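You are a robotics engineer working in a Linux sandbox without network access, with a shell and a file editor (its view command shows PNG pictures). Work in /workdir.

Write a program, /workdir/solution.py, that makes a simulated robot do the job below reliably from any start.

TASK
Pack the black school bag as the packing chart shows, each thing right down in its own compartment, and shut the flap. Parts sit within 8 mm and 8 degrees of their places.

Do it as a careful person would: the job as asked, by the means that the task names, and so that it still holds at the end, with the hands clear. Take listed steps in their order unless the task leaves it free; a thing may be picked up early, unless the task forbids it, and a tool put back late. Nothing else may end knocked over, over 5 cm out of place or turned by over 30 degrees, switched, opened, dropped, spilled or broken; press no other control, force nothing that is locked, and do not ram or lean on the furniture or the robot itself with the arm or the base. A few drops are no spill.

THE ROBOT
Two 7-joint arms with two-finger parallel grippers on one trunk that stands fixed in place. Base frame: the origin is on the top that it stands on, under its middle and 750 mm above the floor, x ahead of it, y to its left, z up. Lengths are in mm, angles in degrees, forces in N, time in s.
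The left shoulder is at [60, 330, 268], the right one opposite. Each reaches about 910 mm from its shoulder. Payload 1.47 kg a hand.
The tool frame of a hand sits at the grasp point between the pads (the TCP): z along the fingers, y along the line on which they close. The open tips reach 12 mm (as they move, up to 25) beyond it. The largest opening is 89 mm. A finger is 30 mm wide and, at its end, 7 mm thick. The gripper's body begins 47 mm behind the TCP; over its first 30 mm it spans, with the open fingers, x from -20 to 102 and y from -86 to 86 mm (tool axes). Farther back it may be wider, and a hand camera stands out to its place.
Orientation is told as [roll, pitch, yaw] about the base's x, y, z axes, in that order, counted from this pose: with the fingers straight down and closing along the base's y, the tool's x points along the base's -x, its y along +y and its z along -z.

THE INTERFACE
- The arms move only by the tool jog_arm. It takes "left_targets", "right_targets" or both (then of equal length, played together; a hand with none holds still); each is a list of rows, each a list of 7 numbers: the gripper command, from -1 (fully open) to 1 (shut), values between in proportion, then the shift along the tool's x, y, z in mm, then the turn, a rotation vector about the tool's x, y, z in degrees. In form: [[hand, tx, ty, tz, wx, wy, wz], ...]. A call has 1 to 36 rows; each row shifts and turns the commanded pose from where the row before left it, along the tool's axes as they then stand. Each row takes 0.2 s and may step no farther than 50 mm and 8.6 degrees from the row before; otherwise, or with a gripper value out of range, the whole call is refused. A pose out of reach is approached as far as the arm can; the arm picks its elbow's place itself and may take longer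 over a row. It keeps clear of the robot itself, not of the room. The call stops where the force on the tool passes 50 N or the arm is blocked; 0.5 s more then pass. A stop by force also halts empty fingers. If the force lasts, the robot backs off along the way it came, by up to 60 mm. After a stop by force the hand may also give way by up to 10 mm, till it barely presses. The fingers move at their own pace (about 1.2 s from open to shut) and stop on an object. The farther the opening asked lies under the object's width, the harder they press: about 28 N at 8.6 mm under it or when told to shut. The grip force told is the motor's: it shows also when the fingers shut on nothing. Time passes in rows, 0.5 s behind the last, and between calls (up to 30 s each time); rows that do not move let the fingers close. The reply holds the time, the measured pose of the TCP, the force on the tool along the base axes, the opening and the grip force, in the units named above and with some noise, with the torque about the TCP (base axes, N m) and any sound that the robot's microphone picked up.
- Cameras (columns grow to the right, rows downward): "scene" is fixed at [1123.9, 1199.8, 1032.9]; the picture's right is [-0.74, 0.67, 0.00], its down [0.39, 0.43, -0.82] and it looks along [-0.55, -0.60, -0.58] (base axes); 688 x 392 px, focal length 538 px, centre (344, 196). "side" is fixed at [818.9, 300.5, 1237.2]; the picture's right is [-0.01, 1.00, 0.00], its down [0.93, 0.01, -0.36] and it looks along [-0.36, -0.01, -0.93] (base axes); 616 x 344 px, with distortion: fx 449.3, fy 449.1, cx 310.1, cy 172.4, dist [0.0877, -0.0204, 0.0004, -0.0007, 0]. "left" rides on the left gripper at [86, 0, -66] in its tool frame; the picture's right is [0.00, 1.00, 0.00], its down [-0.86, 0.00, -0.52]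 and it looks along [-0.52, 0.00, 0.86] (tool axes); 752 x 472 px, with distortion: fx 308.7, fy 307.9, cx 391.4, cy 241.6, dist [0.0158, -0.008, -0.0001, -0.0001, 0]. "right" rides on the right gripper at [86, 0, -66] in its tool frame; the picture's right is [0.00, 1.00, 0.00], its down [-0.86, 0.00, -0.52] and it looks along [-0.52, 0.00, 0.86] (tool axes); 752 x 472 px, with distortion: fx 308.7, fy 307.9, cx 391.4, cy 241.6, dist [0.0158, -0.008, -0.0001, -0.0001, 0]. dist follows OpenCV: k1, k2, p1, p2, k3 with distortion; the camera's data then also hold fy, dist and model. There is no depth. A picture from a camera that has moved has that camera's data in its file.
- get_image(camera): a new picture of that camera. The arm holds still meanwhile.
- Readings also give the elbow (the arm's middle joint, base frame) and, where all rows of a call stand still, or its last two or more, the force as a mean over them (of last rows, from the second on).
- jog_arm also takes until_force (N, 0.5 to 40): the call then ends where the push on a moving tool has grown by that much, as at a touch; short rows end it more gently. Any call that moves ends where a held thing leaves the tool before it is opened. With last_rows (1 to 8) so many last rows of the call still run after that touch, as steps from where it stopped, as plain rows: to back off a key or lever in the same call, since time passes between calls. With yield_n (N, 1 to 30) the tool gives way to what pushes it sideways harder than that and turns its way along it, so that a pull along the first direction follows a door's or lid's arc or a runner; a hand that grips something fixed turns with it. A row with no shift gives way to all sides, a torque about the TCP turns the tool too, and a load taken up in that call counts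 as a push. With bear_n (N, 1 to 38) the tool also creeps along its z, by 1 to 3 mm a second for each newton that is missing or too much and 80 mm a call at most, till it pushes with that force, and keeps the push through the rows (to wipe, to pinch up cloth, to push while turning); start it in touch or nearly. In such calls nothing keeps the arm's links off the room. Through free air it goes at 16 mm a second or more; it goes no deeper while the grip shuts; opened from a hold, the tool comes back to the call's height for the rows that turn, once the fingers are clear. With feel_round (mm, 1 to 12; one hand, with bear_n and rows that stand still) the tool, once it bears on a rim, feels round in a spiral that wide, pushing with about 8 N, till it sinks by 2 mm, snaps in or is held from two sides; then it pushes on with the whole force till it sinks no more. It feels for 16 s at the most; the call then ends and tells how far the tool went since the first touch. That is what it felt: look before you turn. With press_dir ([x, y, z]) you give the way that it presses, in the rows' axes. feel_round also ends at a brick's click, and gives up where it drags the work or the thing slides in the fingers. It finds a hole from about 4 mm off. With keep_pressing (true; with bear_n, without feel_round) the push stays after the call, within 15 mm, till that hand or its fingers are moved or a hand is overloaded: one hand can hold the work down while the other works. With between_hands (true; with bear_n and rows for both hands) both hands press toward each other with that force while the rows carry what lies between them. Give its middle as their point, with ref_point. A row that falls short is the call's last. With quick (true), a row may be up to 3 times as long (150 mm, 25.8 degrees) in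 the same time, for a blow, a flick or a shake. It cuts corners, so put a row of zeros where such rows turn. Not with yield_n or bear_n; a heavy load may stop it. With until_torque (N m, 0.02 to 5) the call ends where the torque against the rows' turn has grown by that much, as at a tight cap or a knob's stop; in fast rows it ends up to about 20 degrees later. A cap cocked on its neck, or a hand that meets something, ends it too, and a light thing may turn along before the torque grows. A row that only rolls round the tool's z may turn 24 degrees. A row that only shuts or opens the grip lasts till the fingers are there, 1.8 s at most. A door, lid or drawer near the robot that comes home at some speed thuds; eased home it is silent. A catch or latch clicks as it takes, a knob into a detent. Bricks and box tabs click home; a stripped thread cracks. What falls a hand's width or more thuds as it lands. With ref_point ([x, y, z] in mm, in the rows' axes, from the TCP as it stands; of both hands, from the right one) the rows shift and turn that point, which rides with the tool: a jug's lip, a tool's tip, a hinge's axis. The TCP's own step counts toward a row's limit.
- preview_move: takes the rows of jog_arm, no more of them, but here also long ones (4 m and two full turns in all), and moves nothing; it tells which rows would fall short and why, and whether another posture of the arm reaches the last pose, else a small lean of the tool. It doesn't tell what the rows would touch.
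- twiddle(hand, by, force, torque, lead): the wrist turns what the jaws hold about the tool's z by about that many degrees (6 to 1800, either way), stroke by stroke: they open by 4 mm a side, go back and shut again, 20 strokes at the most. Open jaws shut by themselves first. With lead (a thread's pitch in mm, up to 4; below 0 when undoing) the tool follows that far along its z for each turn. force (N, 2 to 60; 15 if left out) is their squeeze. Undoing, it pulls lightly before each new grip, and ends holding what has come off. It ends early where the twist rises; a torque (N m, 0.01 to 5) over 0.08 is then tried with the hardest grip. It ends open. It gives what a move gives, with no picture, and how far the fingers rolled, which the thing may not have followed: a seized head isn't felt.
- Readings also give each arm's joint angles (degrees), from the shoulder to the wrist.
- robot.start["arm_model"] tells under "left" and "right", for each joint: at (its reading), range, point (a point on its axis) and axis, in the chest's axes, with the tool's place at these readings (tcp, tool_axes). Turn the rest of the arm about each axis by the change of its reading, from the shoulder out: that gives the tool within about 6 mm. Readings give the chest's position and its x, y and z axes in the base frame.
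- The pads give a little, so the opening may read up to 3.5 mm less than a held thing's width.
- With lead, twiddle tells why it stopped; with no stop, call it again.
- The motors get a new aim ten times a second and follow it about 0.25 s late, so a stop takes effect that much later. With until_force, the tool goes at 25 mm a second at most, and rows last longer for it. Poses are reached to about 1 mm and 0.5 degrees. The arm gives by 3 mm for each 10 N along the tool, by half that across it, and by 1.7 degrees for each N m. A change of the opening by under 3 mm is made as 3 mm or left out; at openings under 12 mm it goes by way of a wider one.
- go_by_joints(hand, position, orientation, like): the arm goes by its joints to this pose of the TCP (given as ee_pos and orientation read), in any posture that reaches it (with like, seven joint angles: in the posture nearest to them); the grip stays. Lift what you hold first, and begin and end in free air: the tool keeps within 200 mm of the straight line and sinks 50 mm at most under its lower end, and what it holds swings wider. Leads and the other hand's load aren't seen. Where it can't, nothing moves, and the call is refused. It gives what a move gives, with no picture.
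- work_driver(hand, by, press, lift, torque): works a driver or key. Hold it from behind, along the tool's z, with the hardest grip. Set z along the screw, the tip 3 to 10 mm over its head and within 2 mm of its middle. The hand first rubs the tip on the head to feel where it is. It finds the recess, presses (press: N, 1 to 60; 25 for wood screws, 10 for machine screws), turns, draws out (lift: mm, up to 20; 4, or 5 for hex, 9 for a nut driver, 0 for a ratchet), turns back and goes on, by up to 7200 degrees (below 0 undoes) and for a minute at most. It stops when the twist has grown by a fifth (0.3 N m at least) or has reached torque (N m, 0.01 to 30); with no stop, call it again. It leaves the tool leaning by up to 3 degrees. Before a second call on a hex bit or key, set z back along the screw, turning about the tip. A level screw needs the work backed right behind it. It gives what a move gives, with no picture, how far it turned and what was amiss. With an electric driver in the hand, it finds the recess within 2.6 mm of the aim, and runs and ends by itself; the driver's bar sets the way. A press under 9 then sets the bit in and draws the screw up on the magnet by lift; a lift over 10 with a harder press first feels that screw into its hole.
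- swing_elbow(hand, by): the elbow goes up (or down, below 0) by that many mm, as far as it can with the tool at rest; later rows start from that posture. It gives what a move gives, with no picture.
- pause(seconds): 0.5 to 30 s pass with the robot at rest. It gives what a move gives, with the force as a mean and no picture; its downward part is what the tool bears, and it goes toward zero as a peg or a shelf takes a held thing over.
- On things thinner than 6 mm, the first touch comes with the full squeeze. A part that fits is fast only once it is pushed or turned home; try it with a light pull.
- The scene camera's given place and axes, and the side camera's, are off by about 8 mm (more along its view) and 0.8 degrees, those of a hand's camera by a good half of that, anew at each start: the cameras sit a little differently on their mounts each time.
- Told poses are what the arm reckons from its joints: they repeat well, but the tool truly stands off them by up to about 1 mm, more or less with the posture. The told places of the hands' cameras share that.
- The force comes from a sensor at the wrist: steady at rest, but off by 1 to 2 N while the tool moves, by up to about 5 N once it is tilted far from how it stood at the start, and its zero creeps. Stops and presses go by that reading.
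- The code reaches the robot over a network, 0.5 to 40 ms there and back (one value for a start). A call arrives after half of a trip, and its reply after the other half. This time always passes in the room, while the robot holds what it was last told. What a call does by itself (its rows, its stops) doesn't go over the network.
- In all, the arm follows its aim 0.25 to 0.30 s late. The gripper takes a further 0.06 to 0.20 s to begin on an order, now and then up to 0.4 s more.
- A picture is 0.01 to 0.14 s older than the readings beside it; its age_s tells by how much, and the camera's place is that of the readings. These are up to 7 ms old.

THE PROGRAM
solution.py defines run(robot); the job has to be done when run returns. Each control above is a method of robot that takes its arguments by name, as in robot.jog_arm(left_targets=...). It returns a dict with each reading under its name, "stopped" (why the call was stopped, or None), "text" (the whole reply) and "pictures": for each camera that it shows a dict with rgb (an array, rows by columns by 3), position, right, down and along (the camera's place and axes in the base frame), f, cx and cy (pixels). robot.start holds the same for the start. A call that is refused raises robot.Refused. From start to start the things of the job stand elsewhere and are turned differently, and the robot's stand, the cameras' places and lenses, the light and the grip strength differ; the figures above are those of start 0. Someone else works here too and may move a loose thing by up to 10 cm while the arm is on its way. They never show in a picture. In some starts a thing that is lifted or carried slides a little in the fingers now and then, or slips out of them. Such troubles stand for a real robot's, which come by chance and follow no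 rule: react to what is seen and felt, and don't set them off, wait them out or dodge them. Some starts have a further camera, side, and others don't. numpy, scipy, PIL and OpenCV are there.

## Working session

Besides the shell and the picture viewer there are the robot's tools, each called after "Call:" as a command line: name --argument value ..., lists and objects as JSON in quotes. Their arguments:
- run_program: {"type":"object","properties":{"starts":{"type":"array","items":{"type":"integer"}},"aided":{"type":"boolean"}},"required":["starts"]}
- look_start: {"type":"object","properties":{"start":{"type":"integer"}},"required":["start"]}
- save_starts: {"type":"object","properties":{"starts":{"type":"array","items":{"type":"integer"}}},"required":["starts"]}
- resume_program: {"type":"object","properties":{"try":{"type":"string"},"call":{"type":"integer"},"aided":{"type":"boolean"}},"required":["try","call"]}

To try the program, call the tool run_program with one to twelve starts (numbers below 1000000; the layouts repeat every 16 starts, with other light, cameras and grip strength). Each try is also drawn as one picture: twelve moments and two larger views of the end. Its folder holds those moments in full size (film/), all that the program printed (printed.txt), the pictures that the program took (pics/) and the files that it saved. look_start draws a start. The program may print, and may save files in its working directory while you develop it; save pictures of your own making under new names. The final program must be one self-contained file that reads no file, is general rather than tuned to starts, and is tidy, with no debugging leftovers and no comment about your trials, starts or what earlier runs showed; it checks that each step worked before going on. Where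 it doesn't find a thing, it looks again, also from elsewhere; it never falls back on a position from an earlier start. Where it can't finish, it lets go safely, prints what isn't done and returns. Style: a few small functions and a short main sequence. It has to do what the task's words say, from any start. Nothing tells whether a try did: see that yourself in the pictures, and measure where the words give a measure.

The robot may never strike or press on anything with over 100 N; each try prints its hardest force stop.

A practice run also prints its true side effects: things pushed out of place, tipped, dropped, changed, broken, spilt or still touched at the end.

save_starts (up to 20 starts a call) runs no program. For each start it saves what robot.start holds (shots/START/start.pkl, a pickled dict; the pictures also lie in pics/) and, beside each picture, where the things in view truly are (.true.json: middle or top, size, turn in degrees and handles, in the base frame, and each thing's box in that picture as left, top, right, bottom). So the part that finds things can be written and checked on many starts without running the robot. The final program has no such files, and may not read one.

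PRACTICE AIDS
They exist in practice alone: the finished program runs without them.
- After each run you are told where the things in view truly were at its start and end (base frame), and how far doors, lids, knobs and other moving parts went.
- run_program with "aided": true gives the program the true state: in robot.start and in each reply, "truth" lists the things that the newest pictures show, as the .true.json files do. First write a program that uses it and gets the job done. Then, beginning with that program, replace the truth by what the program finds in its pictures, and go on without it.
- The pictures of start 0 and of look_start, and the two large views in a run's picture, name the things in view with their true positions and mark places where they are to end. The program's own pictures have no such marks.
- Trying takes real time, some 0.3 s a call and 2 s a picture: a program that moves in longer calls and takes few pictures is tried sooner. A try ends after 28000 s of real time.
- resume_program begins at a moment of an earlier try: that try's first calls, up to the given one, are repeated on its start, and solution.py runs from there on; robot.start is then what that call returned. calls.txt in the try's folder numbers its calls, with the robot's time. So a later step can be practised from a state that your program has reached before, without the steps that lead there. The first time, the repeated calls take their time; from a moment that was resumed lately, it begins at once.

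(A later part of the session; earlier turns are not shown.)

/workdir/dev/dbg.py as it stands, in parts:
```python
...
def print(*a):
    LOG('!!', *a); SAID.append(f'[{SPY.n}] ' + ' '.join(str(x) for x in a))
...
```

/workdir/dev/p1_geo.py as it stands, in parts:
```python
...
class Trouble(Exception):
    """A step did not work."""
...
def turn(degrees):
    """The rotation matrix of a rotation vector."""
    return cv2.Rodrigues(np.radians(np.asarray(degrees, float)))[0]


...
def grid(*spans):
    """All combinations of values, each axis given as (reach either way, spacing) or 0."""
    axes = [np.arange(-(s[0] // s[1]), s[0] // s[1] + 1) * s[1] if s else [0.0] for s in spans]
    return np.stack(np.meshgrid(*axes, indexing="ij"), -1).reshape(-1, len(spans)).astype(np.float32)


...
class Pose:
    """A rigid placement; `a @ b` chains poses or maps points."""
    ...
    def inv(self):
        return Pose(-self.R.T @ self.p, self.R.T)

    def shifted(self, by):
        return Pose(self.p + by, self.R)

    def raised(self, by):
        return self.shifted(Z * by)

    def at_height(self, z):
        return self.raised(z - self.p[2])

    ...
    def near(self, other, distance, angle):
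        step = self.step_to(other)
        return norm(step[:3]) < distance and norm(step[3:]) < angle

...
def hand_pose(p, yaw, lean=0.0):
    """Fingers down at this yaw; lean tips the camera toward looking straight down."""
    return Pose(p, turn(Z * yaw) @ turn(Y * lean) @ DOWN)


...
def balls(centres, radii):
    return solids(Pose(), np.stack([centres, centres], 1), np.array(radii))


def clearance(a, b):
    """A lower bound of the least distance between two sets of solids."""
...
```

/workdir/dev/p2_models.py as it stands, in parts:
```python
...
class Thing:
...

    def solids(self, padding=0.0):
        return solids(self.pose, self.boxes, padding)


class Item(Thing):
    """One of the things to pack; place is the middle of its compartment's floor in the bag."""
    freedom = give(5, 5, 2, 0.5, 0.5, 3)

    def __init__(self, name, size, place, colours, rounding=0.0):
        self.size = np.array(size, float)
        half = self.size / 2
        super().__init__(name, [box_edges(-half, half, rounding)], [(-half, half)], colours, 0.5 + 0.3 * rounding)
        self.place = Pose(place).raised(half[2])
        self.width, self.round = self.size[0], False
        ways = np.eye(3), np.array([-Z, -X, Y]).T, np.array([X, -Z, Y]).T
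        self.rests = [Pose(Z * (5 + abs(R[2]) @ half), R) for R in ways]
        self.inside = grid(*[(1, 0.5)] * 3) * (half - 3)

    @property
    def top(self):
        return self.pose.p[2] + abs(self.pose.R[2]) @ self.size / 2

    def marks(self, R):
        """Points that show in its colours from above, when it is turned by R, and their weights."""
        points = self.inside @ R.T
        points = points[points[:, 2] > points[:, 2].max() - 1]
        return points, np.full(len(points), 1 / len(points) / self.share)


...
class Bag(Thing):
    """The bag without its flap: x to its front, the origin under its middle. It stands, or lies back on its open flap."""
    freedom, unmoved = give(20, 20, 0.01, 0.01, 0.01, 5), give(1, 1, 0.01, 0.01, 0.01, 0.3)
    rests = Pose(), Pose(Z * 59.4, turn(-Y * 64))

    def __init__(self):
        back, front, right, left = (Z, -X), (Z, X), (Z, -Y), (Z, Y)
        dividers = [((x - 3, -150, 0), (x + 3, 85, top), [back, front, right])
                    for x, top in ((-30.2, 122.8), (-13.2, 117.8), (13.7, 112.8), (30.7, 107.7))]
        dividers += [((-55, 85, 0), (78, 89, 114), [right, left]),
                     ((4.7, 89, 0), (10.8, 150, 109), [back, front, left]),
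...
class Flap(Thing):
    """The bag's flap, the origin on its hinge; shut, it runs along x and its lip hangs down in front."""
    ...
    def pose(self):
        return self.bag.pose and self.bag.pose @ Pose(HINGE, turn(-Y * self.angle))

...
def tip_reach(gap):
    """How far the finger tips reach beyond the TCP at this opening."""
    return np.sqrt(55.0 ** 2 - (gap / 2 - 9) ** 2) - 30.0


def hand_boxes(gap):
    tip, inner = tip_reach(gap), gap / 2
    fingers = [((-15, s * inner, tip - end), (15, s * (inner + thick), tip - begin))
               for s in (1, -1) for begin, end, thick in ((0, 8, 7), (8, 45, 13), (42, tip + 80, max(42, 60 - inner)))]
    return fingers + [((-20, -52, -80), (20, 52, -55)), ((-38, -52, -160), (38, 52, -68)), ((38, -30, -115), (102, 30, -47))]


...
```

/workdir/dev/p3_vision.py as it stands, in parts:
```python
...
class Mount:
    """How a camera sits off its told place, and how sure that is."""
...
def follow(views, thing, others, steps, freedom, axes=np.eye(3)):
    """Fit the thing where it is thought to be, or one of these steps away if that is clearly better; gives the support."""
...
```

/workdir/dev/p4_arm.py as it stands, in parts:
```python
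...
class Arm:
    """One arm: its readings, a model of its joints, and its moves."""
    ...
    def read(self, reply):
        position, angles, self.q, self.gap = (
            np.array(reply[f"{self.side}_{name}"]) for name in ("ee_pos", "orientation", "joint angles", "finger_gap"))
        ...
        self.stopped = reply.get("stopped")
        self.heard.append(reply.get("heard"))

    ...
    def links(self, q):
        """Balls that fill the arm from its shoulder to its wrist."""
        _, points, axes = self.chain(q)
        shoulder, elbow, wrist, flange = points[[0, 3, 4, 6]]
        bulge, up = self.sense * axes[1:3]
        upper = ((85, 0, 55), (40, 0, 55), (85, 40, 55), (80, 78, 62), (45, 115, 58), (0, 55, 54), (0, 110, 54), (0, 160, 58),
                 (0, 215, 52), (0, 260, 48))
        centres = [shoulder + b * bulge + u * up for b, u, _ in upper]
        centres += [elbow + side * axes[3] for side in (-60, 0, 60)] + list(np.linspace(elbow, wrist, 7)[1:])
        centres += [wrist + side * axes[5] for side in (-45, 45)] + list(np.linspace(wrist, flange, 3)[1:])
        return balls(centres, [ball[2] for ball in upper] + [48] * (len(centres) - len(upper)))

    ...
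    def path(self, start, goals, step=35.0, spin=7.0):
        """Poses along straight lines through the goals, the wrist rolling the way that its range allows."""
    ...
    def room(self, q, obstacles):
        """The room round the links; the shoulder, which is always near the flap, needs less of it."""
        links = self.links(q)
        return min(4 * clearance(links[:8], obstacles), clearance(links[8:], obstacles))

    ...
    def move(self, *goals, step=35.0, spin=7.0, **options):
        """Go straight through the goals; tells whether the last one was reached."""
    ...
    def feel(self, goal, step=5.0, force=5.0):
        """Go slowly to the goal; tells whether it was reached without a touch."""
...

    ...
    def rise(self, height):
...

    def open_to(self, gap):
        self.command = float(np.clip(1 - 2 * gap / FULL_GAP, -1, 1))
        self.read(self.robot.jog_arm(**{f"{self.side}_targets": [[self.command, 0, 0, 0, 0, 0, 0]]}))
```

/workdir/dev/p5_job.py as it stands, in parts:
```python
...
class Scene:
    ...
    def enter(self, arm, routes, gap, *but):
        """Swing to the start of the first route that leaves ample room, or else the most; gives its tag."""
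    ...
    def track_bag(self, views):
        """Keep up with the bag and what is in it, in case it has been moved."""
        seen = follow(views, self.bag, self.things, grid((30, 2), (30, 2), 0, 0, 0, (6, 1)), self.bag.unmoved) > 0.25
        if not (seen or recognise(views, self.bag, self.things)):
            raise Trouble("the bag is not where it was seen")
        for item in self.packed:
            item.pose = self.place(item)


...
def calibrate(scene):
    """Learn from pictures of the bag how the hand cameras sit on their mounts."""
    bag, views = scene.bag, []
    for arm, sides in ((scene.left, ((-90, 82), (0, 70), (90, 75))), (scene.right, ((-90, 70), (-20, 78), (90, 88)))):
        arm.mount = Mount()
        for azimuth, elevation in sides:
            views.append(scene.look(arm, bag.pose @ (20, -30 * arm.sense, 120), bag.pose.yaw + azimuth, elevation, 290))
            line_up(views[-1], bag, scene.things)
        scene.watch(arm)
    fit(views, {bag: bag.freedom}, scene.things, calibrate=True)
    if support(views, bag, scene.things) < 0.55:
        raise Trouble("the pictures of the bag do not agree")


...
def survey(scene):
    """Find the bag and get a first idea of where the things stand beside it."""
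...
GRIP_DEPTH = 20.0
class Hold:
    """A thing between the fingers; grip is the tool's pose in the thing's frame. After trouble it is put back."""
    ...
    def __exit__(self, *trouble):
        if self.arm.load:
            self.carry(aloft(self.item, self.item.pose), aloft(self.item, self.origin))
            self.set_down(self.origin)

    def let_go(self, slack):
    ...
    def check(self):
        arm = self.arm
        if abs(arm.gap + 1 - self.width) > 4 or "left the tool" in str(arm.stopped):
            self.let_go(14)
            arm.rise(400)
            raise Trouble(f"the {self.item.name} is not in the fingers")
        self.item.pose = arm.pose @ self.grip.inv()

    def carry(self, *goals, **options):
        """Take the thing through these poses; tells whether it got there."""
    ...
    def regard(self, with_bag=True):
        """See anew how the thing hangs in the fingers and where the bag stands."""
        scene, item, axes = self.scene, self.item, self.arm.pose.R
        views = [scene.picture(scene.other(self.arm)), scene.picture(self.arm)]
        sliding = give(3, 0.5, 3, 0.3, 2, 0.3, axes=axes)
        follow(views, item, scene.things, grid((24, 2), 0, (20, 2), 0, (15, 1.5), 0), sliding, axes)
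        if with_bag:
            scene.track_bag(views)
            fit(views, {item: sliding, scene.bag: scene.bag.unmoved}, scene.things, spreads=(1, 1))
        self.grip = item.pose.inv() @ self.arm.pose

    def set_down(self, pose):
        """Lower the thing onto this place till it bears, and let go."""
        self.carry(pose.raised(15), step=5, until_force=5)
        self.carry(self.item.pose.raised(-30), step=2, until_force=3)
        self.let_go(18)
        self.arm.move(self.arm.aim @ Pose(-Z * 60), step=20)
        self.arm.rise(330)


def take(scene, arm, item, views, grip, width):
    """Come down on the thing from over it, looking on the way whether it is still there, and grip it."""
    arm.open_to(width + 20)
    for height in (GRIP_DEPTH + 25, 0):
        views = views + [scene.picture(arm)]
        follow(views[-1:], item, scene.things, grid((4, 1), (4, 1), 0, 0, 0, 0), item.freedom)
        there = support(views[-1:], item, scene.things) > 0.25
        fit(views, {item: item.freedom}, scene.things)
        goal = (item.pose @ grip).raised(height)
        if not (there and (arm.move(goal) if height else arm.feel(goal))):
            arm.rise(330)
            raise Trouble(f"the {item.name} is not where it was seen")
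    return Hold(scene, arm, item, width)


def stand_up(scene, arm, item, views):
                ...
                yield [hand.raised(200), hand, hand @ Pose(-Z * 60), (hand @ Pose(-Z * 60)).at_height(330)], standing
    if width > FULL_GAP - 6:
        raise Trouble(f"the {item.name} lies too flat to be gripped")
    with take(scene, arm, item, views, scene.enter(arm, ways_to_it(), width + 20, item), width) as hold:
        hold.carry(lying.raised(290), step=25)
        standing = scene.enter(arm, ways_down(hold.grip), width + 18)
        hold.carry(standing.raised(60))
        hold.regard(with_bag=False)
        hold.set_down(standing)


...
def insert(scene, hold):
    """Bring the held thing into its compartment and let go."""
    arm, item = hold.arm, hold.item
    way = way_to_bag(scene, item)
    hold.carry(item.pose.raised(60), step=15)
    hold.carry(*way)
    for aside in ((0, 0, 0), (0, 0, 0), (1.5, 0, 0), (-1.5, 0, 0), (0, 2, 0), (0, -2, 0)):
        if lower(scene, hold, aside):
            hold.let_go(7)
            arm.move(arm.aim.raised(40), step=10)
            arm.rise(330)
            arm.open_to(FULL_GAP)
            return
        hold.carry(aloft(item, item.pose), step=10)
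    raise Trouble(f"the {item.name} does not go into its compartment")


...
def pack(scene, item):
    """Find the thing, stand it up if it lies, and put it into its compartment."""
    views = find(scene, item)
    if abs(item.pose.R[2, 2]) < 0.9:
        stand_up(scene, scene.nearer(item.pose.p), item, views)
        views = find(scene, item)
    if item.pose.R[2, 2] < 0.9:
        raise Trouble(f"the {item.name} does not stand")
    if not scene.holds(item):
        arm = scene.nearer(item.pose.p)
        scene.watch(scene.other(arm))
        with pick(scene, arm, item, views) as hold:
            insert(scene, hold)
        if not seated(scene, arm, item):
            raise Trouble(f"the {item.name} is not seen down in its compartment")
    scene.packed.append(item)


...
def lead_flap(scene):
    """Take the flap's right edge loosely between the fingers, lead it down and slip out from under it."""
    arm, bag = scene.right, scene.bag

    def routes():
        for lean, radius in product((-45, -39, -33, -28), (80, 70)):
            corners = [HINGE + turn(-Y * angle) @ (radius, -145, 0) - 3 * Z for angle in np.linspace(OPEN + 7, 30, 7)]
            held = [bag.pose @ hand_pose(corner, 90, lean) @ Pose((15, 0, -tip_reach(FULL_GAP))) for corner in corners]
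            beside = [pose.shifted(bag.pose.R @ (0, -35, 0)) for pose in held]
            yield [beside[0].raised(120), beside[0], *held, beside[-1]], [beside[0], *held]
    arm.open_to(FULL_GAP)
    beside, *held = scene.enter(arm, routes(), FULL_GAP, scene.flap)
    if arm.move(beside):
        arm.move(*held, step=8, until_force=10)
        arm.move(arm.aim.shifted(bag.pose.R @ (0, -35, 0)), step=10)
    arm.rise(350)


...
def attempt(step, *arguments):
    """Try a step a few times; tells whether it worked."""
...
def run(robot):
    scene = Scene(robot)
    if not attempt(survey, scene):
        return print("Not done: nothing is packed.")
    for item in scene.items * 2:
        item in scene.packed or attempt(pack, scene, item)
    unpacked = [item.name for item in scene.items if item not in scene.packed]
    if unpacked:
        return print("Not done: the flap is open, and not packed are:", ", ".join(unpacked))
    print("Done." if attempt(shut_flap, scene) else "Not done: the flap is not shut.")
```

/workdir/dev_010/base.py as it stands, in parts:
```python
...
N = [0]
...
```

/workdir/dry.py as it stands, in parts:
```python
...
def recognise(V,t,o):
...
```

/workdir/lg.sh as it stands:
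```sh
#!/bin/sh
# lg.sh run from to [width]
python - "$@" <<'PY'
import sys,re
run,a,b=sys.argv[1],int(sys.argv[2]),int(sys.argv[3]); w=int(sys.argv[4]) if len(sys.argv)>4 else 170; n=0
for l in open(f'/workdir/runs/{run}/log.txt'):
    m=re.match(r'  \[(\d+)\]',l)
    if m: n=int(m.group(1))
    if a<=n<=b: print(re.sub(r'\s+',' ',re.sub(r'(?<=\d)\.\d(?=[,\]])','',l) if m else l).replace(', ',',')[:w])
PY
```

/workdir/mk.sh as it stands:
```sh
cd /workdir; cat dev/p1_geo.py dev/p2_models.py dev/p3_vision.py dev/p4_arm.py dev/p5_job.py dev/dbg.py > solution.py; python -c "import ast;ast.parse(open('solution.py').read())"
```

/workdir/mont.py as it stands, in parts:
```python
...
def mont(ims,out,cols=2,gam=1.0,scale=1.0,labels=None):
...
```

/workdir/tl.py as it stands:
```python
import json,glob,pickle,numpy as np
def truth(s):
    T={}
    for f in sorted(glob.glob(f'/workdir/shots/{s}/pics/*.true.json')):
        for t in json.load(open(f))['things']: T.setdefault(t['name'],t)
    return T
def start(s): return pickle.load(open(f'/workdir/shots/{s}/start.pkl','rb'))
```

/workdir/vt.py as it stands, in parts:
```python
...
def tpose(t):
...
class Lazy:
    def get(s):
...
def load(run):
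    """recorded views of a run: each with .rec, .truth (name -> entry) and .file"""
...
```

```bash
cd /workdir && grep -E '^(regard|lower)' runs/015_start4/log.txt | sed -E 's/ +/ /g; s/yaw [-0-9.]+//g' | cut -c1-140 | tail -22; ./lg.sh 015_start5 100 140 175 | grep -vE '^ ?(follow|recog)' | cut -c1-170
```

```text
regard red dictionary slide [ 0.4 -0.8 1.2 -0.1 -0.1 0.3] err [-0.1 -0.8 -0.2]  tilt 1 bag err [ 0.5 -0.1 -0. ]  tilt 0
regard red dictionary slide [ 0.5 0.5 -0.2 -0.1 -0.1 0.1] err [-0.1 -0.8 -0.9]  tilt 0 bag err [ 0.1 -0.2 -0. ]  tilt 0
lower red dictionary True [ 0.1 0.1 -0.6 0. -0.1 0.2] err [-0. -1. -0.6]  tilt 0
regard flowered pencil case slide [ 0.9 -0. -0.1 -0.1 -0.1 0. ] err [1. 2.3 2.4]  tilt 1 bag err [ 0.4 -0.3 -0. ]  tilt 0
regard flowered pencil case slide [ 0.6 -1.6 2.4 0.7 -0.2 0.2] err [-0.6 -0.2 0.6]  tilt 0 bag err [ 2.3 -0.1 -0. ]  tilt 0
regard flowered pencil case slide [ 0.4 1.1 -0.5 -0.1 -0.1 0.1] err [ 0.9 -0.3 0.7]  tilt 1 bag err [ 2.5 -0.2 -0. ]  tilt 0
lower flowered pencil case True [-0.9 0. 13.9 0.1 -0.1 -0.1] err [0.7 0.1 0.9]  tilt 1
regard pencil tin slide [ 0.4 0.2 1.4 -0.3 -0.1 -0.1] err [ 0.2 0.3 -0.7]  tilt 1 bag err [ 1. 0.5 -0. ]  tilt 0
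regard pencil tin slide [-0.1 0.1 -0.3 -0.1 0.3 -0.1] err [ 0.4 0.3 -0.6]  tilt 1 bag err [ 1.2 0.9 -0. ]  tilt 0
lower pencil tin True [-0.1 0.6 -0.1 0.2 -0.2 0.1] err [-0.4 0.7 -0.1]  tilt 1
regard green exercise book slide [ 0.2 0.9 -0.2 0.6 0.1 0.2] err [ 0.2 -0.1 -0.4]  tilt 0 bag err [ 0.5 1.5 -0. ]  tilt 0
regard green exercise book slide [-0.1 0.7 -0.5 -0.3 0.1 0. ] err [ 1.3 -0. -1.4]  tilt 1 bag err [ 0.5 1.5 -0. ]  tilt 0
lower green exercise book True [ 1.1 -0.1 4.4 -0.1 -0.1 0.1] err [ 1.1 0.6 -0.6]  tilt 1
regard beige reading book slide [ 0.1 0.3 -0.7 0.5 0.1 0.4] err [ 0.2 -0. -1. ]  tilt 0 bag err [ 1. 1.5 -0. ]  tilt 0
regard beige reading book slide [-0.2 1.7 0.9 0.1 0.2 -0. ] err [ 1. 1.3 -0. ]  tilt 0 bag err [ 1.3 1.2 -0. ]  tilt 0
lower beige reading book True [ 0.4 -1. 18.7 -0.3 0.1 -0.1] err [ 1.5 1. -0.3]  tilt 1
regard white magazine slide [ 0.2 0.8 1.4 0.7 -0.4 0.2] err [1.1 0.2 1. ]  tilt 0 bag err [ 2.3 1.2 -0. ]  tilt 0
regard white magazine slide [ 0.2 1.2 0.7 0.2 -0.1 0.1] err [0.8 0.8 2. ]  tilt 1 bag err [ 1. 1.3 -0. ]  tilt 0
lower white magazine True [-1.2 -0.4 21. 0.2 0. -0.1] err [1.1 1.3 2. ]  tilt 1
regard document case slide [-0.2 0.1 0.6 0.4 0.4 0.2] err [ 0.5 -0.2 -0.9]  tilt 1 bag err [ 0.2 1.6 -0. ]  tilt 0
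regard document case slide [-0.4 0.4 0. -0.4 0.4 0.2] err [-0.1 -0.6 -0.7]  tilt 1 bag err [-0.5 1.5 -0. ]  tilt 0
lower document case True [ 0.7 -0.5 39.7 -0.1 0.1 0.3] err [ 0.4 -0.5 -0.3]  tilt 1
 [100] 178.9 jog_ L [441,555,329] [-0,22,88] F[0,0,0] gap 88.8 q[-5,5,-37,95,19,96,-134] 
 [101] 182.0 go_b L [449,495,209] [0,-2,-179] F[-0,0,0] gap 88.8 q[3,-7,-25,126,-4,62,-19] 
 [103] 185.0 go_b L [440,461,206] [0,12,-89] F[-0,0,-0] gap 88.8 q[11,-14,-23,135,-21,57,90] 
 T school bag -> [330.0,183.0,87.0] 106.0 0 
 T red dictionary -> [406.0,126.0,90.0] 107.0 0 
 T small teal flask -> [271.0,293.0,84.0] 168.0 0 
 T school bag flap -> [197.0,145.0,240.0] None None 150.0 
 [105] 192.5 go_b L [399,573,167] [0,14,79] F[-0,0,0] gap 88.8 q[59,-22,-94,123,-13,66,-127] ['the left upper arm leant on something,up to 14 N'] 
 [106] 193.7 jog_ L [399,573,167] [0,14,79] F[-0,0,0] gap 73.5 q[59,-22,-94,123,-13,66,-127] 
 T school bag -> [326.0,181.0,87.0] 108.0 0 
 T red dictionary -> [403.0,126.0,90.0] 109.0 0 
 T small teal flask -> [263.0,289.0,84.0] 170.0 0 
 T school bag flap -> [194.0,138.0,240.0] None None 150.0 
 [108] 195.0 jog_ L [399,573,80] [0,14,80] F[0,0,-0] gap 73.5 q[74,-29,-111,128,-21,54,-123] ['the left upper arm leant on something,up to 5 N'] 
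 [110] 197.8 jog_ L [400,573,35] [0,13,80] F[-0,0,0] gap 73.5 q[80,-34,-119,129,-28,49,-119] 
 [111] 199.7 jog_ L [399,573,36] [0,13,80] F[-0,0,0] gap 54.0 q[80,-34,-119,129,-28,49,-119] 
 T flowered pencil case -> [389.0,515.0,311.0] 170.0 90 
 [112] 202.7 jog_ L [399,572,327] [0,13,79] F[-0,0,-0] gap 54.0 q[47,-20,-75,103,-8,91,-126] ['the left upper arm leant on something,up to 6 N'] 
 T school bag -> [336.0,183.0,87.0] 106.0 0 
 T red dictionary -> [411.0,125.0,90.0] 107.0 0 
 T small teal flask -> [278.0,293.0,84.0] 168.0 0 
 T flowered pencil case -> [399.0,558.0,283.0] -150.0 0 
 T school bag flap -> [203.0,146.0,240.0] None None 149.7 
 [113] 205.5 go_b L [406,544,342] [-0,-75,120] F[-1,1,-1] gap 54.0 q[9,4,-8,116,-60,108,-51] ['the left upper arm leant on something,up to 10 N'] 
 T flowered pencil case -> [398.0,559.0,142.0] -150.0 0 
 [114] 207.1 jog_ L [406,544,200] [-0,-76,120] F[-0,1,-1] gap 54.0 q[8,18,-8,122,-57,96,-36] ['the left upper arm leant on something,up to 7 N'] 
regard flowered pencil case slide [ 2. -0.2 -1.4 0. -0.8 0. ] err [-1.8 3. -0.8] yaw -150.0 tilt 0 bag err [ 1.8 9.7 -0. ] yaw 106.0 tilt 0 
 T flowered pencil case -> [399.0,557.0,98.0] -150.0 1 
 [117] 209.8 jog_ L [406,543,156] [-0,-75,120] F[-0,1,-1] gap 54.0 q[7,23,-8,122,-56,92,-31] ['the left upper arm leant on something,up to 8 N'] 
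 T flowered pencil case -> [399.0,557.0,83.0] -150.0 1 
 [118] 212.3 jog_ L [406,544,142] [-0,-75,120] F[-0,1,2] gap 54.0 q[6,25,-8,122,-56,91,-30] ['stopped in row 10 (left hand): the force on the tool changed by as much as w
 [119] 213.5 jog_ L [406,543,141] [-0,-75,120] F[-0,1,-0] gap 72.3 q[7,25,-8,122,-56,91,-30] ['the left upper arm leant on something,up to 7 N'] 
 [120] 214.7 jog_ L [435,493,157] [-0,-75,120] F[-1,1,-0] gap 72.3 q[10,27,-5,114,-51,97,-31] ['the left upper arm leant on something,up to 7 N'] 
 [121] 216.2 jog_ L [435,493,330] [-0,-74,120] F[-0,1,-0] gap 72.3 q[12,11,-5,109,-55,112,-48] 
 [122] 217.4 jog_ L [435,493,329] [-0,-75,120] F[-0,1,-0] gap 88.8 q[12,11,-5,109,-55,112,-48] 
 T school bag -> [341.0,189.0,87.0] 103.0 0 
 T small teal flask -> [289.0,302.0,84.0] 164.0 0 
 T school bag flap -> [206.0,159.0,240.0] None None 150.0 
 [123] 219.2 go_b L [406,560,339] [0,-2,180] F[0,0,0] gap 88.8 q[-7,-12,-23,110,-6,83,-29] ['the left upper arm leant on something,up to 8 N'] 
 [125] 222.1 go_b L [397,526,337] [-0,12,-90] F[-0,0,-0] gap 88.8 q[0,-23,-19,122,-20,77,76] ['the left upper arm leant on something,up to 6 N'] 
 [127] 226.0 go_b L [401,556,275] [0,-0,-150] F[-0,0,-0] gap 88.8 q[40,-31,-60,121,-28,77,20] 
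 [128] 227.4 jog_ L [401,557,275] [0,-0,-150] F[-0,0,0] gap 51.9 q[40,-31,-60,121,-28,77,19] 
 [130] 228.5 jog_ L [400,557,209] [-0,0,-148] F[-0,0,0] gap 51.9 q[41,-29,-66,130,-30,66,22] 
 [132] 231.3 jog_ L [400,557,163] [-0,0,-148] F[-0,0,-0] gap 51.9 q[44,-26,-73,134,-30,57,21] 
 [133] 232.5 jog_ L [400,557,163] [-0,0,-148] F[0,0,0] gap 32.1 q[44,-26,-73,134,-30,57,21] 
 T flowered pencil case -> [400.0,557.0,143.0] -148.0 0 
 [134] 233.8 jog_ L [400,557,223] [-0,0,-148] F[-0,0,-0] gap 32.1 q[40,-30,-64,128,-29,68,22] 
 T school bag -> [337.0,185.0,87.0] 105.0 0 
 T red dictionary -> [412.0,125.0,90.0] 106.0 0 
 T small teal flask -> [281.0,296.0,84.0] 166.0 0 
 T flowered pencil case -> [343.0,316.0,280.0] 102.0 0 
 T school bag flap -> [204.0,149.0,240.0] None None 150.0 
 [135] 239.4 jog_ L [342,315,360] [0,0,102] F[0,0,-0] gap 32.1 q[62,-51,-34,126,-26,99,-43] ['the left upper arm leant on something,up to 9 N'] 
regard flowered pencil case slide [ 0.4 2. 1.7 -0.7 -0.1 0.1] err [-0.2 2.3 -0.5] yaw 102.0 tilt 0 bag err [ 0.5 0.3 -0. ] yaw 105.0 tilt 0 
 T flowered pencil case -> [337.0,307.0,268.0] 105.0 1 
 [138] 240.9 jog_ L [336,305,348] [-0,-0,105] F[-0,0,-0] gap 32.1 q[61,-51,-32,129,-25,97,-39] ['the left upper arm leant on something,up to 7 N'] 
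 T flowered pencil case -> [337.0,306.0,215.0] 105.0 1 
 [139] 243.7 jog_ L [337,304,295] [0,-0,105] F[0,0,-0] gap 32.1 q[60,-53,-36,138,-28,90,-38] 
regard flowered pencil case slide [-0. -0.4 -0.9 0.2 0. -0. ] err [-0.1 2.1 -1.6] yaw 105.0 tilt 1 bag err [ 0.6 0.4 -0. ] yaw 105.0 tilt 0 
 T flowered pencil case -> [336.0,307.0,207.0] 105.0 1 
```

```bash
cd /workdir && cat le5.py; grep -l leant runs/01[3-5]*/log.txt; cat dry.py | head -60
```

```text
exec(open('/workdir/le3.py').read().split("if __name__=='__main__':\n  for")[0])
import glob
for f in sorted(glob.glob('runs/01[2-9]_*/log.txt')+glob.glob('runs/0[2-9]?_*/log.txt')):
    if '013_' in f: continue
    s=int(f.split('start')[1].split('/')[0])%16; bag=dict(tl.truth(s)['school bag'])
    if s==2: continue
    for l in open(f):
        m=re.match(r'\s+T school bag -> (\[.*?\]) (\S+)',l)
        if m: bag['centre'],bag['yaw']=eval(m.group(1)),float(m.group(2))
        m=re.match(r'  \[(\d+)\].* L .* q(\[[^\]]*\])',l)
        if m:
            q=eval(m.group(2)); lean=re.search(r'upper arm leant on something, up to (\d+)',l)
            if q[1]>10 or q[0]<-15: add(s,bag,np.array(q),bool(lean) ,150,f[5:8]+':'+m.group(1)+(' '+lean.group(1)+'N' if lean else ''))
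def dist(F,B,h=18,d=62):
    boxes=[((0,-155,-1.5),(147,155,1.5)),((143.5,-155,-80),(147,155,0)),((147,-17,-d-12),(147+h,17,-d+12))]
    P=F.inv()@np.c_[B[:,:2],np.zeros(len(B))]
    return np.array([norm(P-np.clip(P,lo,hi),axis=1)-B[:,2] for lo,hi in np.array(boxes)])
B=np.array(((85, 0, 55), (40, 0, 55), (85, 40, 55), (80, 78, 58), (45, 115, 58), (0, 55, 54), (0, 110, 54), (0, 160, 58),(0, 215, 52), (0, 260, 48)),float)
if __name__=='__main__':
  seen=set()
  for s,q,touch,F,tag in D:
    c=dist(F,B); k=np.unravel_index(c.argmin(),c.shape)
    if (touch or c.min()<8) and (s,*q) not in seen: seen.add((s,*q)); print(s,q,'TOUCH' if touch else '-',tag,round(c.min()),*k)
runs/013_start5/log.txt
runs/014_start8/log.txt
runs/015_start5/log.txt
import sys,time,pickle
for f in ('p1_geo','p2_models','p3_vision','p4_arm','p5_job'): exec(open(f'/workdir/dev/{f}.py').read())
import tl
np.set_printoptions(precision=0,suppress=True,linewidth=200)
NAMES={'pencil tin':'small pencil tin','teal flask':'small teal flask','document case':'frosted document case'}
def tpose(t):
    if 'bag' in t['name']: return Pose(t['centre'],turn(Z*(t['yaw']-90))@turn(-Y*t['tilt'])) @ Pose(-Z*87)
    if 60<t.get('tilt',0)<120: return Pose(t['centre'],turn(Z*(t['yaw']-180))@np.array([-Z,-X,Y]).T)
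    return Pose(t['centre'],turn(Z*(t['yaw']-90)))
class Fake:
    class Refused(Exception): pass
    def __init__(s,n):
        s.start=tl.start(n); s.T={k:tpose(t) for k,t in tl.truth(n).items() if 'flap' not in k}; s.a={h:Arm(s,h) for h in('left','right')}; s.n=0; s.worst=(99,); s.notes=[]
    def reply(s,stopped=None):
        r={'stopped':stopped,'heard':None,'text':''}; s.n+=1
        for h,a in s.a.items():
            r.update({h+'_ee_pos':a.pose.p,h+'_orientation':Rotation.from_matrix(a.pose.R@DOWN).as_euler('xyz',degrees=True),h+'_joint angles':a.q,h+'_finger_gap':a.gap,h+'_finger_force':0})
        return r
    def note(s,h):
        arm=getattr(SC,h); ob=SC.obstacles(arm,*SC.items)
        c=clearance(s.a[h].links(s.a[h].q),ob)
        if c<s.worst[0] and SC.bag.pose: s.worst=(round(c),h,s.a[h].q.round(),[f.function for f in inspect.stack(0)[3:7]])
    def jog_arm(s,left_targets=None,right_targets=None,**k):
        h='left' if left_targets else 'right'; a=s.a[h]
        for row in left_targets or right_targets:
            assert norm(row[1:4])<=50 and norm(row[4:])<=8.6,row
            goal=a.pose.nudged(np.array(row[1:])); q=a.solve(a.q,goal,20); a.gap=(1-row[0])/2*89
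            if q is None: s.notes.append(('short',h,a.q.round(),[f.function for f in inspect.stack(0)[2:5]])); return s.reply('short')
            a.q,a.pose=q,goal; s.note(h)
        return s.reply()
    def go_by_joints(s,hand,position,orientation,like):
        a=s.a[hand]; a.q=np.array(like); a.pose=Pose(position,Rotation.from_euler('xyz',orientation,degrees=True).as_matrix()@DOWN); s.note(hand); return s.reply()
import inspect
Scene.picture=lambda s,a:None
def recognise(V,t,o):
    if t.pose is None: t.pose=R.T[NAMES.get(t.name,t.name)]@Pose(R=turn(Z*25*getattr(t,'round',0)))
    elif t.name!='school bag' and t.pose.R[2,2]>.9 and t.pose.p[2]<t.size[2]/2: t.pose=t.pose.at_height(t.size[2]/2+4)
    return True
follow=support=lambda *a,**k:1
fit=line_up=lambda *a,**k:None
def _chk(s): s.item.pose=s.arm.pose@s.grip.inv()
Hold.check=_chk
def flap_is_open(s):
    s.watch(s.left); s.nf=getattr(s,'nf',0)+1; s.flap.angle=150*(s.nf==1); return s.nf==1
_S=Scene.__init__
def init(s,r):
    global SC; SC=s; _S(s,r)
Scene.__init__=init
_E=Scene.enter
def enter(s,arm,routes,gap,*but):
    t0=time.time(); n=R.n; who=inspect.stack(0)[1].function; cnt=[0]
    def counted():
        for r in routes: cnt[0]+=1; yield r
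    tag=_E(s,arm,counted(),gap,*but)
    if VERB and (who!='face' or R.n-n>1 or cnt[0]>1): print('  ',who,arm.side,'routes',cnt[0],'swings',R.n-n,'q',arm.q.round(),'t',round(time.time()-t0,1))
    return tag
Scene.enter=enter
_L=lower
def lower(s,h,a):
    print(h.item.name[:2],release_height(s,h.arm,h.item,h.grip),end=' '); return _L(s,h,a)
```

```bash
cd /workdir && cat > /tmp/c.py <<'E'
exec(open('/workdir/vt.py').read()); exec(open('/workdir/dev/p4_arm.py').read()); import tl
class R: start=tl.start(5)
arm=Arm(R,'left'); bag=Bag(); flap=Flap(bag); bag.pose=Pose((338,192,0),turn(Z*12))
print(flap.pose@np.array([(147,155,0),(147,155,-80)]))
for q in ([11,-14,-23,135,-21,57,90],[35,-18,-58,130,-17,62,-18],[59,-22,-94,123,-13,66,-127],[80,-34,-119,129,-28,49,-119],[9,4,-8,116,-60,108,-51],[7,25,-8,122,-56,91,-30],[0,-23,-19,122,-20,77,76],[62,-51,-34,126,-26,99,-43]):
    L=arm.links(np.array(q,float)); print(q[:3],[round(clearance(L[i:i+1],flap.solids())) for i in range(10)],L[0,:3].round())
A=load('015_start5'); ims=[]
for a in A:
    if a.rec['side']=='right' and a.rec['call'] in (115,136): 
        v=a.get(); im=cv2.resize((255*(v.rgb[...,::-1]/255.)**.6).astype(np.uint8),None,fx=1.5,fy=1.5)
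        ims.append(im[150:,:])
mont(ims,'/tmp/m.png',1)
E
OMP_NUM_THREADS=1 timeout 100 python /tmp/c.py
```

```text
[[123.54 304.88 250.5 ]
 [162.67 313.19 319.78]]
[11, -14, -23] [36, 19, 59, 60, 60, 50, 60, 60, 60, 60] [ 44. 247. 268.]
[35, -18, -58] [60, 33, 60, 60, 60, 53, 60, 60, 60, 60] [ 11. 260. 268.]
[59, -22, -94] [60, 44, 60, 60, 60, 52, 60, 60, 60, 60] [-13. 286. 268.]
[80, -34, -119] [60, 50, 60, 60, 60, 51, 60, 60, 60, 60] [-24. 315. 268.]
[9, 4, -8] [33, 18, 47, 55, 60, 36, 58, 60, 60, 60] [ 47. 246. 268.]
[7, 25, -8] [31, 17, 31, 27, 26, 17, 21, 42, 60, 60] [ 50. 246. 268.]
[0, -23, -19] [21, 12, 50, 60, 60, 56, 60, 60, 60, 60] [ 60. 245. 268.]
[62, -51, -34] [60, 45, 60, 60, 60, 60, 60, 60, 60, 60] [-15. 290. 268.]
```

View /tmp/m.png

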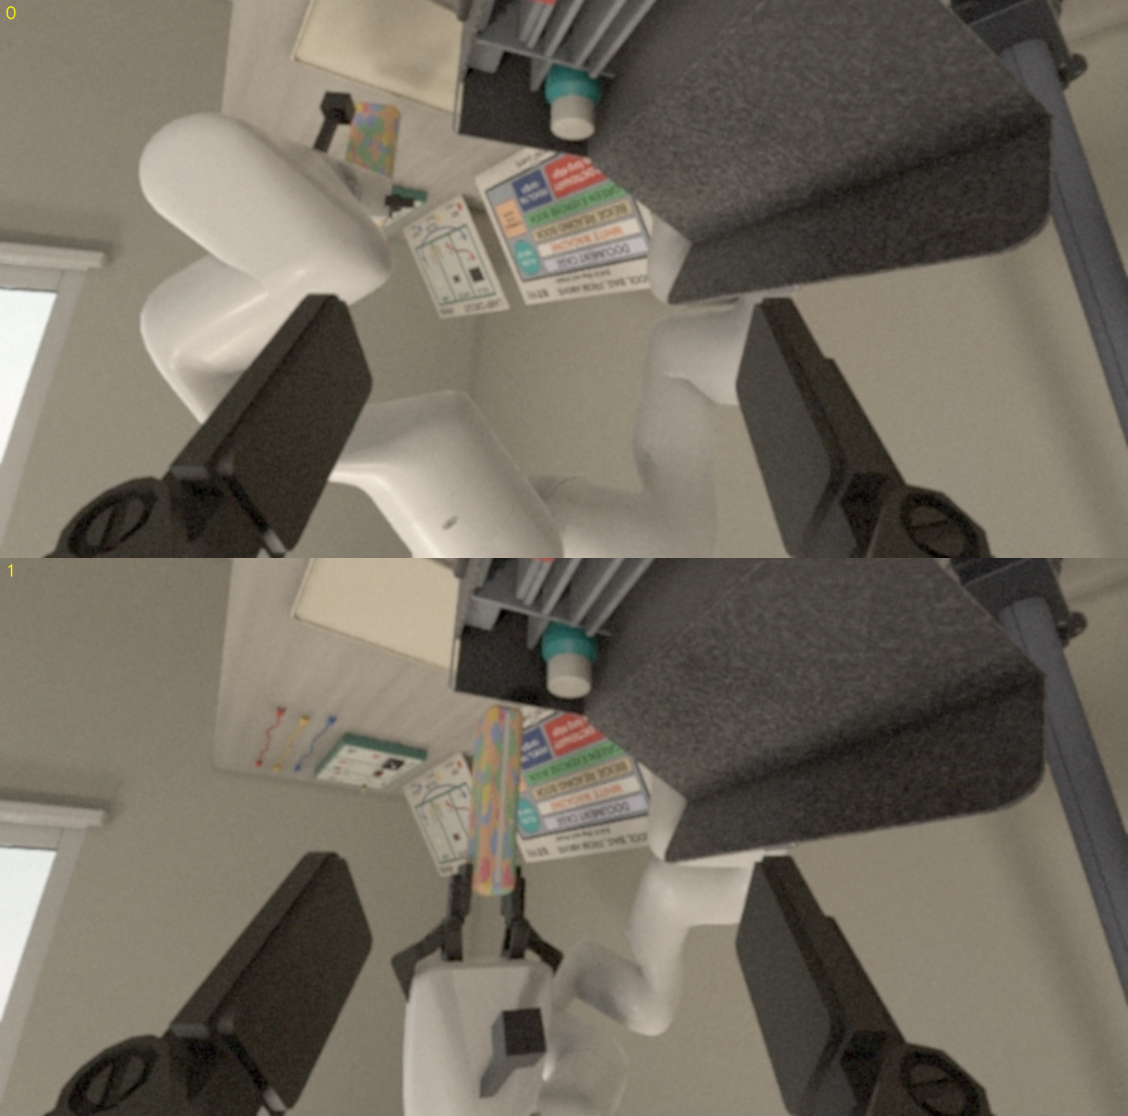

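```bash
cd /workdir && cat > /tmp/c.py <<'E'
exec(open('/workdir/vt.py').read()); import tl,re
for s in range(16):
    t=tl.truth(s)['school bag']; bag=Bag(); flap=Flap(bag); bag.pose=tpose(t); P=flap.pose@np.array([(147,y,z) for y in range(-155,156,5) for z in range(-80,1,5)]); d=norm(P[:,:2]-(60,330),axis=1); print(s,round(d.min()),tl.start(s)['left_joint angles'][:2],end=' | ')
print()
for run in ('013_start5','015_start5'):
    c,yaw=np.array(tl.truth(5)['school bag']['centre']),102; out=[]
    for l in open(f'runs/{run}/log.txt'):
        m=re.match(r'\s+T school bag -> (\[.*?\]) (\S+)',l)
        if m: c,yaw=eval(m.group(1)),float(m.group(2))
        m=re.match(r'  \[(\d+)\].* L .* q(\[[^\]]*\])',l)
        if m:
            q=eval(m.group(2)); lean=re.search(r'leant on something, up to (\d+)',l)
            bag.pose=tpose(dict(name='bag',centre=c,yaw=yaw,tilt=0)); p=(flap.pose@(147,155,0))[:2]-(60,330)
            e=f"{q[0]},{q[1]}"+(f"!{lean.group(1)}N(r{norm(p):.0f},b{np.degrees(np.arctan2(p[1],p[0])):.0f})" if lean else '')
            if not out or e!=out[-1]: out.append(e)
    print(run,' '.join(out))
E
OMP_NUM_THREADS=1 timeout 100 python /tmp/c.py
```

```text
0 95 [71.8, -45.6] | 1 87 [49.8, -42.4] | 2 138 [61.7, -44.2] | 3 112 [58.8, -46.3] | 4 81 [36.0, -42.1] | 5 68 [6.0, -17.0] | 6 85 [58.2, -36.1] | 7 92 [49.0, -30.0] | 8 92 [63.9, -45.0] | 9 95 [27.1, 10.0] | 10 113 [54.5, -41.5] | 11 87 [45.0, -32.9] | 12 78 [30.0, -33.4] | 13 111 [-32.9, -13.7] | 14 85 [49.4, -39.0] | 15 120 [63.8, -46.2] | 
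013_start5 6,-14 3,-32 39,-14!9N(r68,b-29) 33,-43!6N(r68,b-29)
015_start5 6,-14 3,-32 7,-39 19,-30 21,-29 4,6 -2,-15 6,-30 5,6 8,-35 -6,-42 16,-39 15,-37 15,-35 14,-39 3,-35 4,-37 4,-36 4,-34 4,-36 -1,-26 9,-36 -2,-27 -3,-21 -2,-15 -4,-23 8,-16 8,-14 8,-12 7,-7 7,-6 8,-11 7,-16 25,-10 12,-15 -6,12 -6,22 -5,5 3,-7 11,-14 59,-22!14N(r69,b-46) 59,-22 74,-29!5N(r72,b-55) 80,-34 47,-20!6N(r72,b-55) 9,4!10N(r73,b-42) 8,18!7N(r73,b-42) 7,23!8N(r73,b-42) 6,25!8N(r73,b-42) 7,25!7N(r73,b-42) 10,27!7N(r73,b-42) 12,11 -7,-12!8N(r72,b-26) 0,-23!6N(r72,b-26) 40,-31 41,-29 44,-26 40,-30 62,-51!9N(r72,b-37) 61,-51!7N(r72,b-37) 60,-53 59,-54 58,-54 57,-52 57,-54 60,-52 8,2
```

```bash
cd /workdir && python - <<'E'
import re
def sub(p,a,b):
    s=open(p).read(); assert a in s,a; open(p,'w').write(s.replace(a,b))
J='dev/p5_job.py'
sub(J,'''        seen = follow(views, self.bag, self.things, grid((30, 2), (30, 2), 0, 0, 0, (6, 1)), self.bag.unmoved) > 0.25
        if not (seen or recognise(views, self.bag, self.things)):
            raise Trouble("the bag is not where it was seen")
''','''        bag, stood = self.bag, self.bag.pose
        seen = follow(views, bag, self.things, grid((30, 2), (30, 2), 0, 0, 0, (6, 1)), bag.nudge) > 0.25
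        if not (seen or recognise(views, bag, self.things)):
            bag.pose = stood
            raise Trouble("the bag is not where it was seen")
        if bag.pose.near(stood, 2.2, 0.7):
            bag.pose = stood
''')
sub(J,"fit(views, {item: sliding, scene.bag: scene.bag.unmoved}","fit(views, {item: sliding, scene.bag: 400 * scene.bag.nudge}")
sub('dev/p2_models.py',"freedom, unmoved =","freedom, nudge =")
sub(J,"(radius, -145, 0)","(radius, -147, 0)")
sub(J,"arm.move(*held, step=8, until_force=10)","arm.move(*held, step=8, until_force=15)")
sub(J,"(0, 2, 0), (0, -2, 0)):","(0, 2, 0), (0, -2, 0), (3, 0, 0), (-3, 0, 0)):")
sub('dev/p4_arm.py','''        centres = [shoulder + b * bulge + u * up for b, u, _ in upper]
''','''        centres = [shoulder + 25 * np.cross(Z, bulge) - 7 * bulge - 18 * Z] + [shoulder + b * bulge + u * up for b, u, _ in upper]
''')
sub('dev/p4_arm.py',"[ball[2] for ball in upper] + [48] * (len(centres) - len(upper)))","[45] + [ball[2] for ball in upper] + [48] * (len(centres) - len(upper) - 1))")
sub('dev/p4_arm.py',"clearance(links[:8], obstacles), clearance(links[8:], obstacles)","clearance(links[:9], obstacles), clearance(links[9:], obstacles)")
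E
cat > /tmp/c.py <<'E'
exec(open('/workdir/vt.py').read()); exec(open('/workdir/dev/p4_arm.py').read()); import tl
class R: start=tl.start(5)
arm=Arm(R,'left'); bag=Bag(); flap=Flap(bag); bag.pose=Pose((338,192,0),turn(Z*12))
for q1 in (-20,-10,0,10,20,40,60,80): L=arm.links(np.array([q1,-20,0,100,0,60,0.])); print(q1,L[0,:3].round(),[round(clearance(L[i:i+1],flap.solids()),1) for i in range(3)])
r=Arm(R,'right'); print(r.links(np.array([0,-20,0,100,0,60,0.]))[:2,:3], r.sense, arm.sense)
print({k:(v['centre'],v.get('yaw'),v.get('tilt')) for k,v in tl.truth(2).items()})
bag.pose=Pose()
for yaw in (90,-90):
  print(yaw,[(lean,round(clearance(solids(hand_pose((22.2,-28,93),yaw,lean)@Pose(-Z*tip_reach(23)),hand_boxes(31)),np.vstack([bag.solids(),flap.solids()])),1)) for lean in (-45,-35,-25,-15,0,15,25,35)])
E
OMP_NUM_THREADS=1 timeout 100 python /tmp/c.py
```

```text
-20 [ 81. 345. 250.] [np.float64(12.9), np.float64(-7.0), np.float64(-1.2)]
-10 [ 84. 341. 250.] [np.float64(8.6), np.float64(6.9), np.float64(5.4)]
0 [ 85. 337. 250.] [np.float64(4.6), np.float64(21.0), np.float64(12.0)]
10 [ 86. 333. 250.] [np.float64(1.1), np.float64(34.8), np.float64(18.4)]
20 [ 86. 328. 250.] [np.float64(-1.5), np.float64(47.8), np.float64(24.5)]
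40 [ 84. 319. 250.] [np.float64(-3.4), 60.0, np.float64(35.5)]
60 [ 79. 312. 250.] [np.float64(-0.4), 60.0, np.float64(44.2)]
80 [ 71. 307. 250.] [np.float64(6.4), 60.0, np.float64(50.3)]
[[  35.2  -337.    250.  ]
 [  60.19 -245.    268.  ]] 1.0 -1.0
{'school bag': ([463.0, 211.0, 97.0], 85.0, 64), 'frosted document case': ([296.0, -112.0, 89.0], 74.0, 0), 'white magazine': ([343.0, -125.0, 86.0], 74.0, 0), 'beige reading book': ([389.0, -138.0, 83.0], 74.0, 0), 'green exercise book': ([435.0, -151.0, 80.0], 74.0, 0), 'red dictionary': ([407.0, 500.0, 54.0], 87.0, 0), 'small pencil tin': ([481.0, -163.0, 88.0], 74.0, 0), 'small teal flask': ([347.0, 577.0, 82.0], 87.0, 0), 'flowered pencil case': ([488.0, 505.0, 20.0], 177.0, 90), 'school bag flap': ([265.0, 228.0, 41.0], None, None), 'book rack': ([389.0, -138.0, 28.0], 74.0, 0), 'school things tray': ([423.0, 515.0, 6.0], 87.0, 0)}
90 [(-45, np.float64(-0.0)), (-35, np.float64(-0.0)), (-25, np.float64(-0.0)), (-15, np.float64(-0.0)), (0, np.float64(3.9)), (15, np.float64(3.4)), (25, np.float64(0.3)), (35, np.float64(-0.0))]
-90 [(-45, np.float64(-0.0)), (-35, np.float64(-0.0)), (-25, np.float64(0.3)), (-15, np.float64(3.4)), (0, np.float64(3.9)), (15, np.float64(3.9)), (25, np.float64(2.2)), (35, np.float64(-0.0))]
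```

```bash
cd /workdir && python - <<'E'
def sub(p,a,b):
    s=open(p).read(); assert a in s,a; open(p,'w').write(s.replace(a,b))
J='dev/p5_job.py'
sub('dev/p4_arm.py',"25 * np.cross(Z, bulge)","25 * np.cross(axes[1], Z)")
sub(J,'''    bag, views = scene.bag, []
    for arm, sides in ((scene.left, ((-90, 82), (0, 70), (90, 75))), (scene.right, ((-90, 70), (-20, 78), (90, 88)))):
        arm.mount = Mount()
        for azimuth, elevation in sides:
''','''    bag, views = scene.bag, []
    upright = ((-90, 82), (0, 70), (90, 75)), ((-90, 70), (-20, 78), (90, 88))
    tipped = ((-100, 82), (180, 62), (110, 60)), ((-100, 60), (-170, 55), (110, 85))
    for arm, sides in zip((scene.left, scene.right), upright if bag.stands else tipped):
        arm.mount = Mount()
        for azimuth, elevation in sides:
''')
sub('dev/p2_models.py','''    def solids(self, padding=0.0):
        return solids(self.pose, self.boxes, padding)
''','''    @property
    def stands(self):
        return self.pose.R[2, 2] > 0.9

    def solids(self, padding=0.0):
        return solids(self.pose, self.boxes, padding)
''')
sub(J,"    if item.pose.R[2, 2] < 0.9:\n","    if not item.stands:\n")
sub(J,'''            self.let_go(14)
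            arm.rise(400)
''','''            self.let_go(8)
            arm.withdraw(400)
''')
sub(J,'''        self.carry(self.item.pose.raised(-30), step=2, until_force=3)
        self.let_go(18)
        self.arm.move(self.arm.aim @ Pose(-Z * 60), step=20)
        self.arm.rise(330)
''','''        self.carry(self.item.pose.raised(-30), step=2, until_force=3)
        self.let_go(slack)
        self.arm.withdraw(330)
''')
sub(J,"def set_down(self, pose):","def set_down(self, pose, slack):")
sub(J,"            self.set_down(self.origin)","            self.set_down(self.origin, 18)")
sub(J,"        hold.set_down(standing)","        hold.set_down(standing, 18)")
sub('dev/p4_arm.py','''    def open_to(self, gap):''','''    def withdraw(self, height):
        self.move(self.aim @ Pose(-Z * 60), step=20)
        self.rise(height)

    def open_to(self, gap):''')
sub(J,'''def take(scene, arm, item, views, grip, width):
    """Come down on the thing from over it, looking on the way whether it is still there, and grip it."""
    arm.open_to(width + 20)
    for height in (GRIP_DEPTH + 25, 0):''','''def take(scene, arm, item, views, grip, width, slack=20, side=Z):
    """Come at the thing from that side, looking on the way whether it is still there, and grip it."""
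    arm.open_to(width + slack)
    for distance in (GRIP_DEPTH + 25, 0):''')
sub(J,'''        goal = (item.pose @ grip).raised(height)
        if not (there and (arm.move(goal) if height else arm.feel(goal))):
            arm.rise(330)
            raise Trouble(f"the {item.name} is not where it was seen")
    return Hold(scene, arm, item, width)
''','''        goal = (item.pose @ grip).shifted(side * distance)
        if not (there and (arm.move(goal) if distance else arm.feel(goal))):
            arm.move(arm.aim.shifted(side * 60))
            arm.rise(330)
            raise Trouble(f"the {item.name} is not where it was seen")
    return Hold(scene, arm, item, width)


def set_up_bag(scene):
    """Take the bag by two of its dividers and stand it upright, with its flap clear of the left shoulder."""
    arm, bag, width = scene.right, scene.bag, 23
    corners = np.array(list(product((-59, 82), (-154, 154), (0,))))

    def carried(grip):
        x = bag.pose.p[0] + 30 if bag.stands else 365
        begin, end = bag.pose @ grip, Pose((x, bag.pose.p[1], 0), turn(Z * bag.pose.yaw)) @ grip
        way = [hand @ grip.inv() for hand in [begin] + arm.path(begin, [end], 30, 12)]
        return [pose.raised(12 - (pose @ corners)[:, 2].min()) for pose in way]

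    def routes():
        for lean, yaw in product((0, 14, 24), (-90, 90)):
            grip = hand_pose((22.2, -28, 93), yaw, lean) @ Pose(-Z * tip_reach(width))
            yield [pose @ grip for pose in (bag.pose @ Pose(Z * 110), bag.pose, *carried(grip))], grip
    grip = scene.enter(arm, routes(), width + 8, bag, scene.flap)
    hold = take(scene, arm, bag, [], grip, width, 8, bag.pose.R[:, 2])
    way = carried(hold.grip)
    hold.carry(*way, step=10, spin=4)
    hold.set_down(way[-1].at_height(-10), 8)
    bag.pose = Pose(bag.pose.at_height(0).p, turn(Z * bag.pose.yaw))


def prepare(scene):
    """Get to know the scene, and see to it that the bag stands where it can be packed."""
    survey(scene)
    shoulder = scene.left.points[1]
    if not scene.bag.stands or clearance(balls([shoulder], [30]), scene.flap.solids()) < 50:
        set_up_bag(scene)
        survey(scene)
    if not scene.bag.stands:
        raise Trouble("the bag does not stand")
''')
sub(J,"if not attempt(survey, scene):","if not attempt(prepare, scene):")
E
sed -n 60,90p dry.py; python -c "
import tl; print(tl.start(5)['arm_model']['left']['point'][:3], tl.start(5)['chest position'])"
```

```text
    print(h.item.name[:2],release_height(s,h.arm,h.item,h.grip),end=' '); return _L(s,h,a)
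if __name__=='__main__':
    VERB='v' in sys.argv
    for n in [int(a) for a in sys.argv[1:] if a!='v']:
        R=Fake(n); t0=time.time(); print('start',n,end=' '); run(R); print('   calls',R.n,'cpu',round(time.time()-t0),'worst',R.worst[0],R.worst[3][:3],[(n[1],n[2],n[3]) for n in R.notes])
[[60.0, 330.0, 0.0], [60.0, 330.0, 0.0], [-25.4, 339.0, 280.2]] [0.2, 0.0, 268.0]
```

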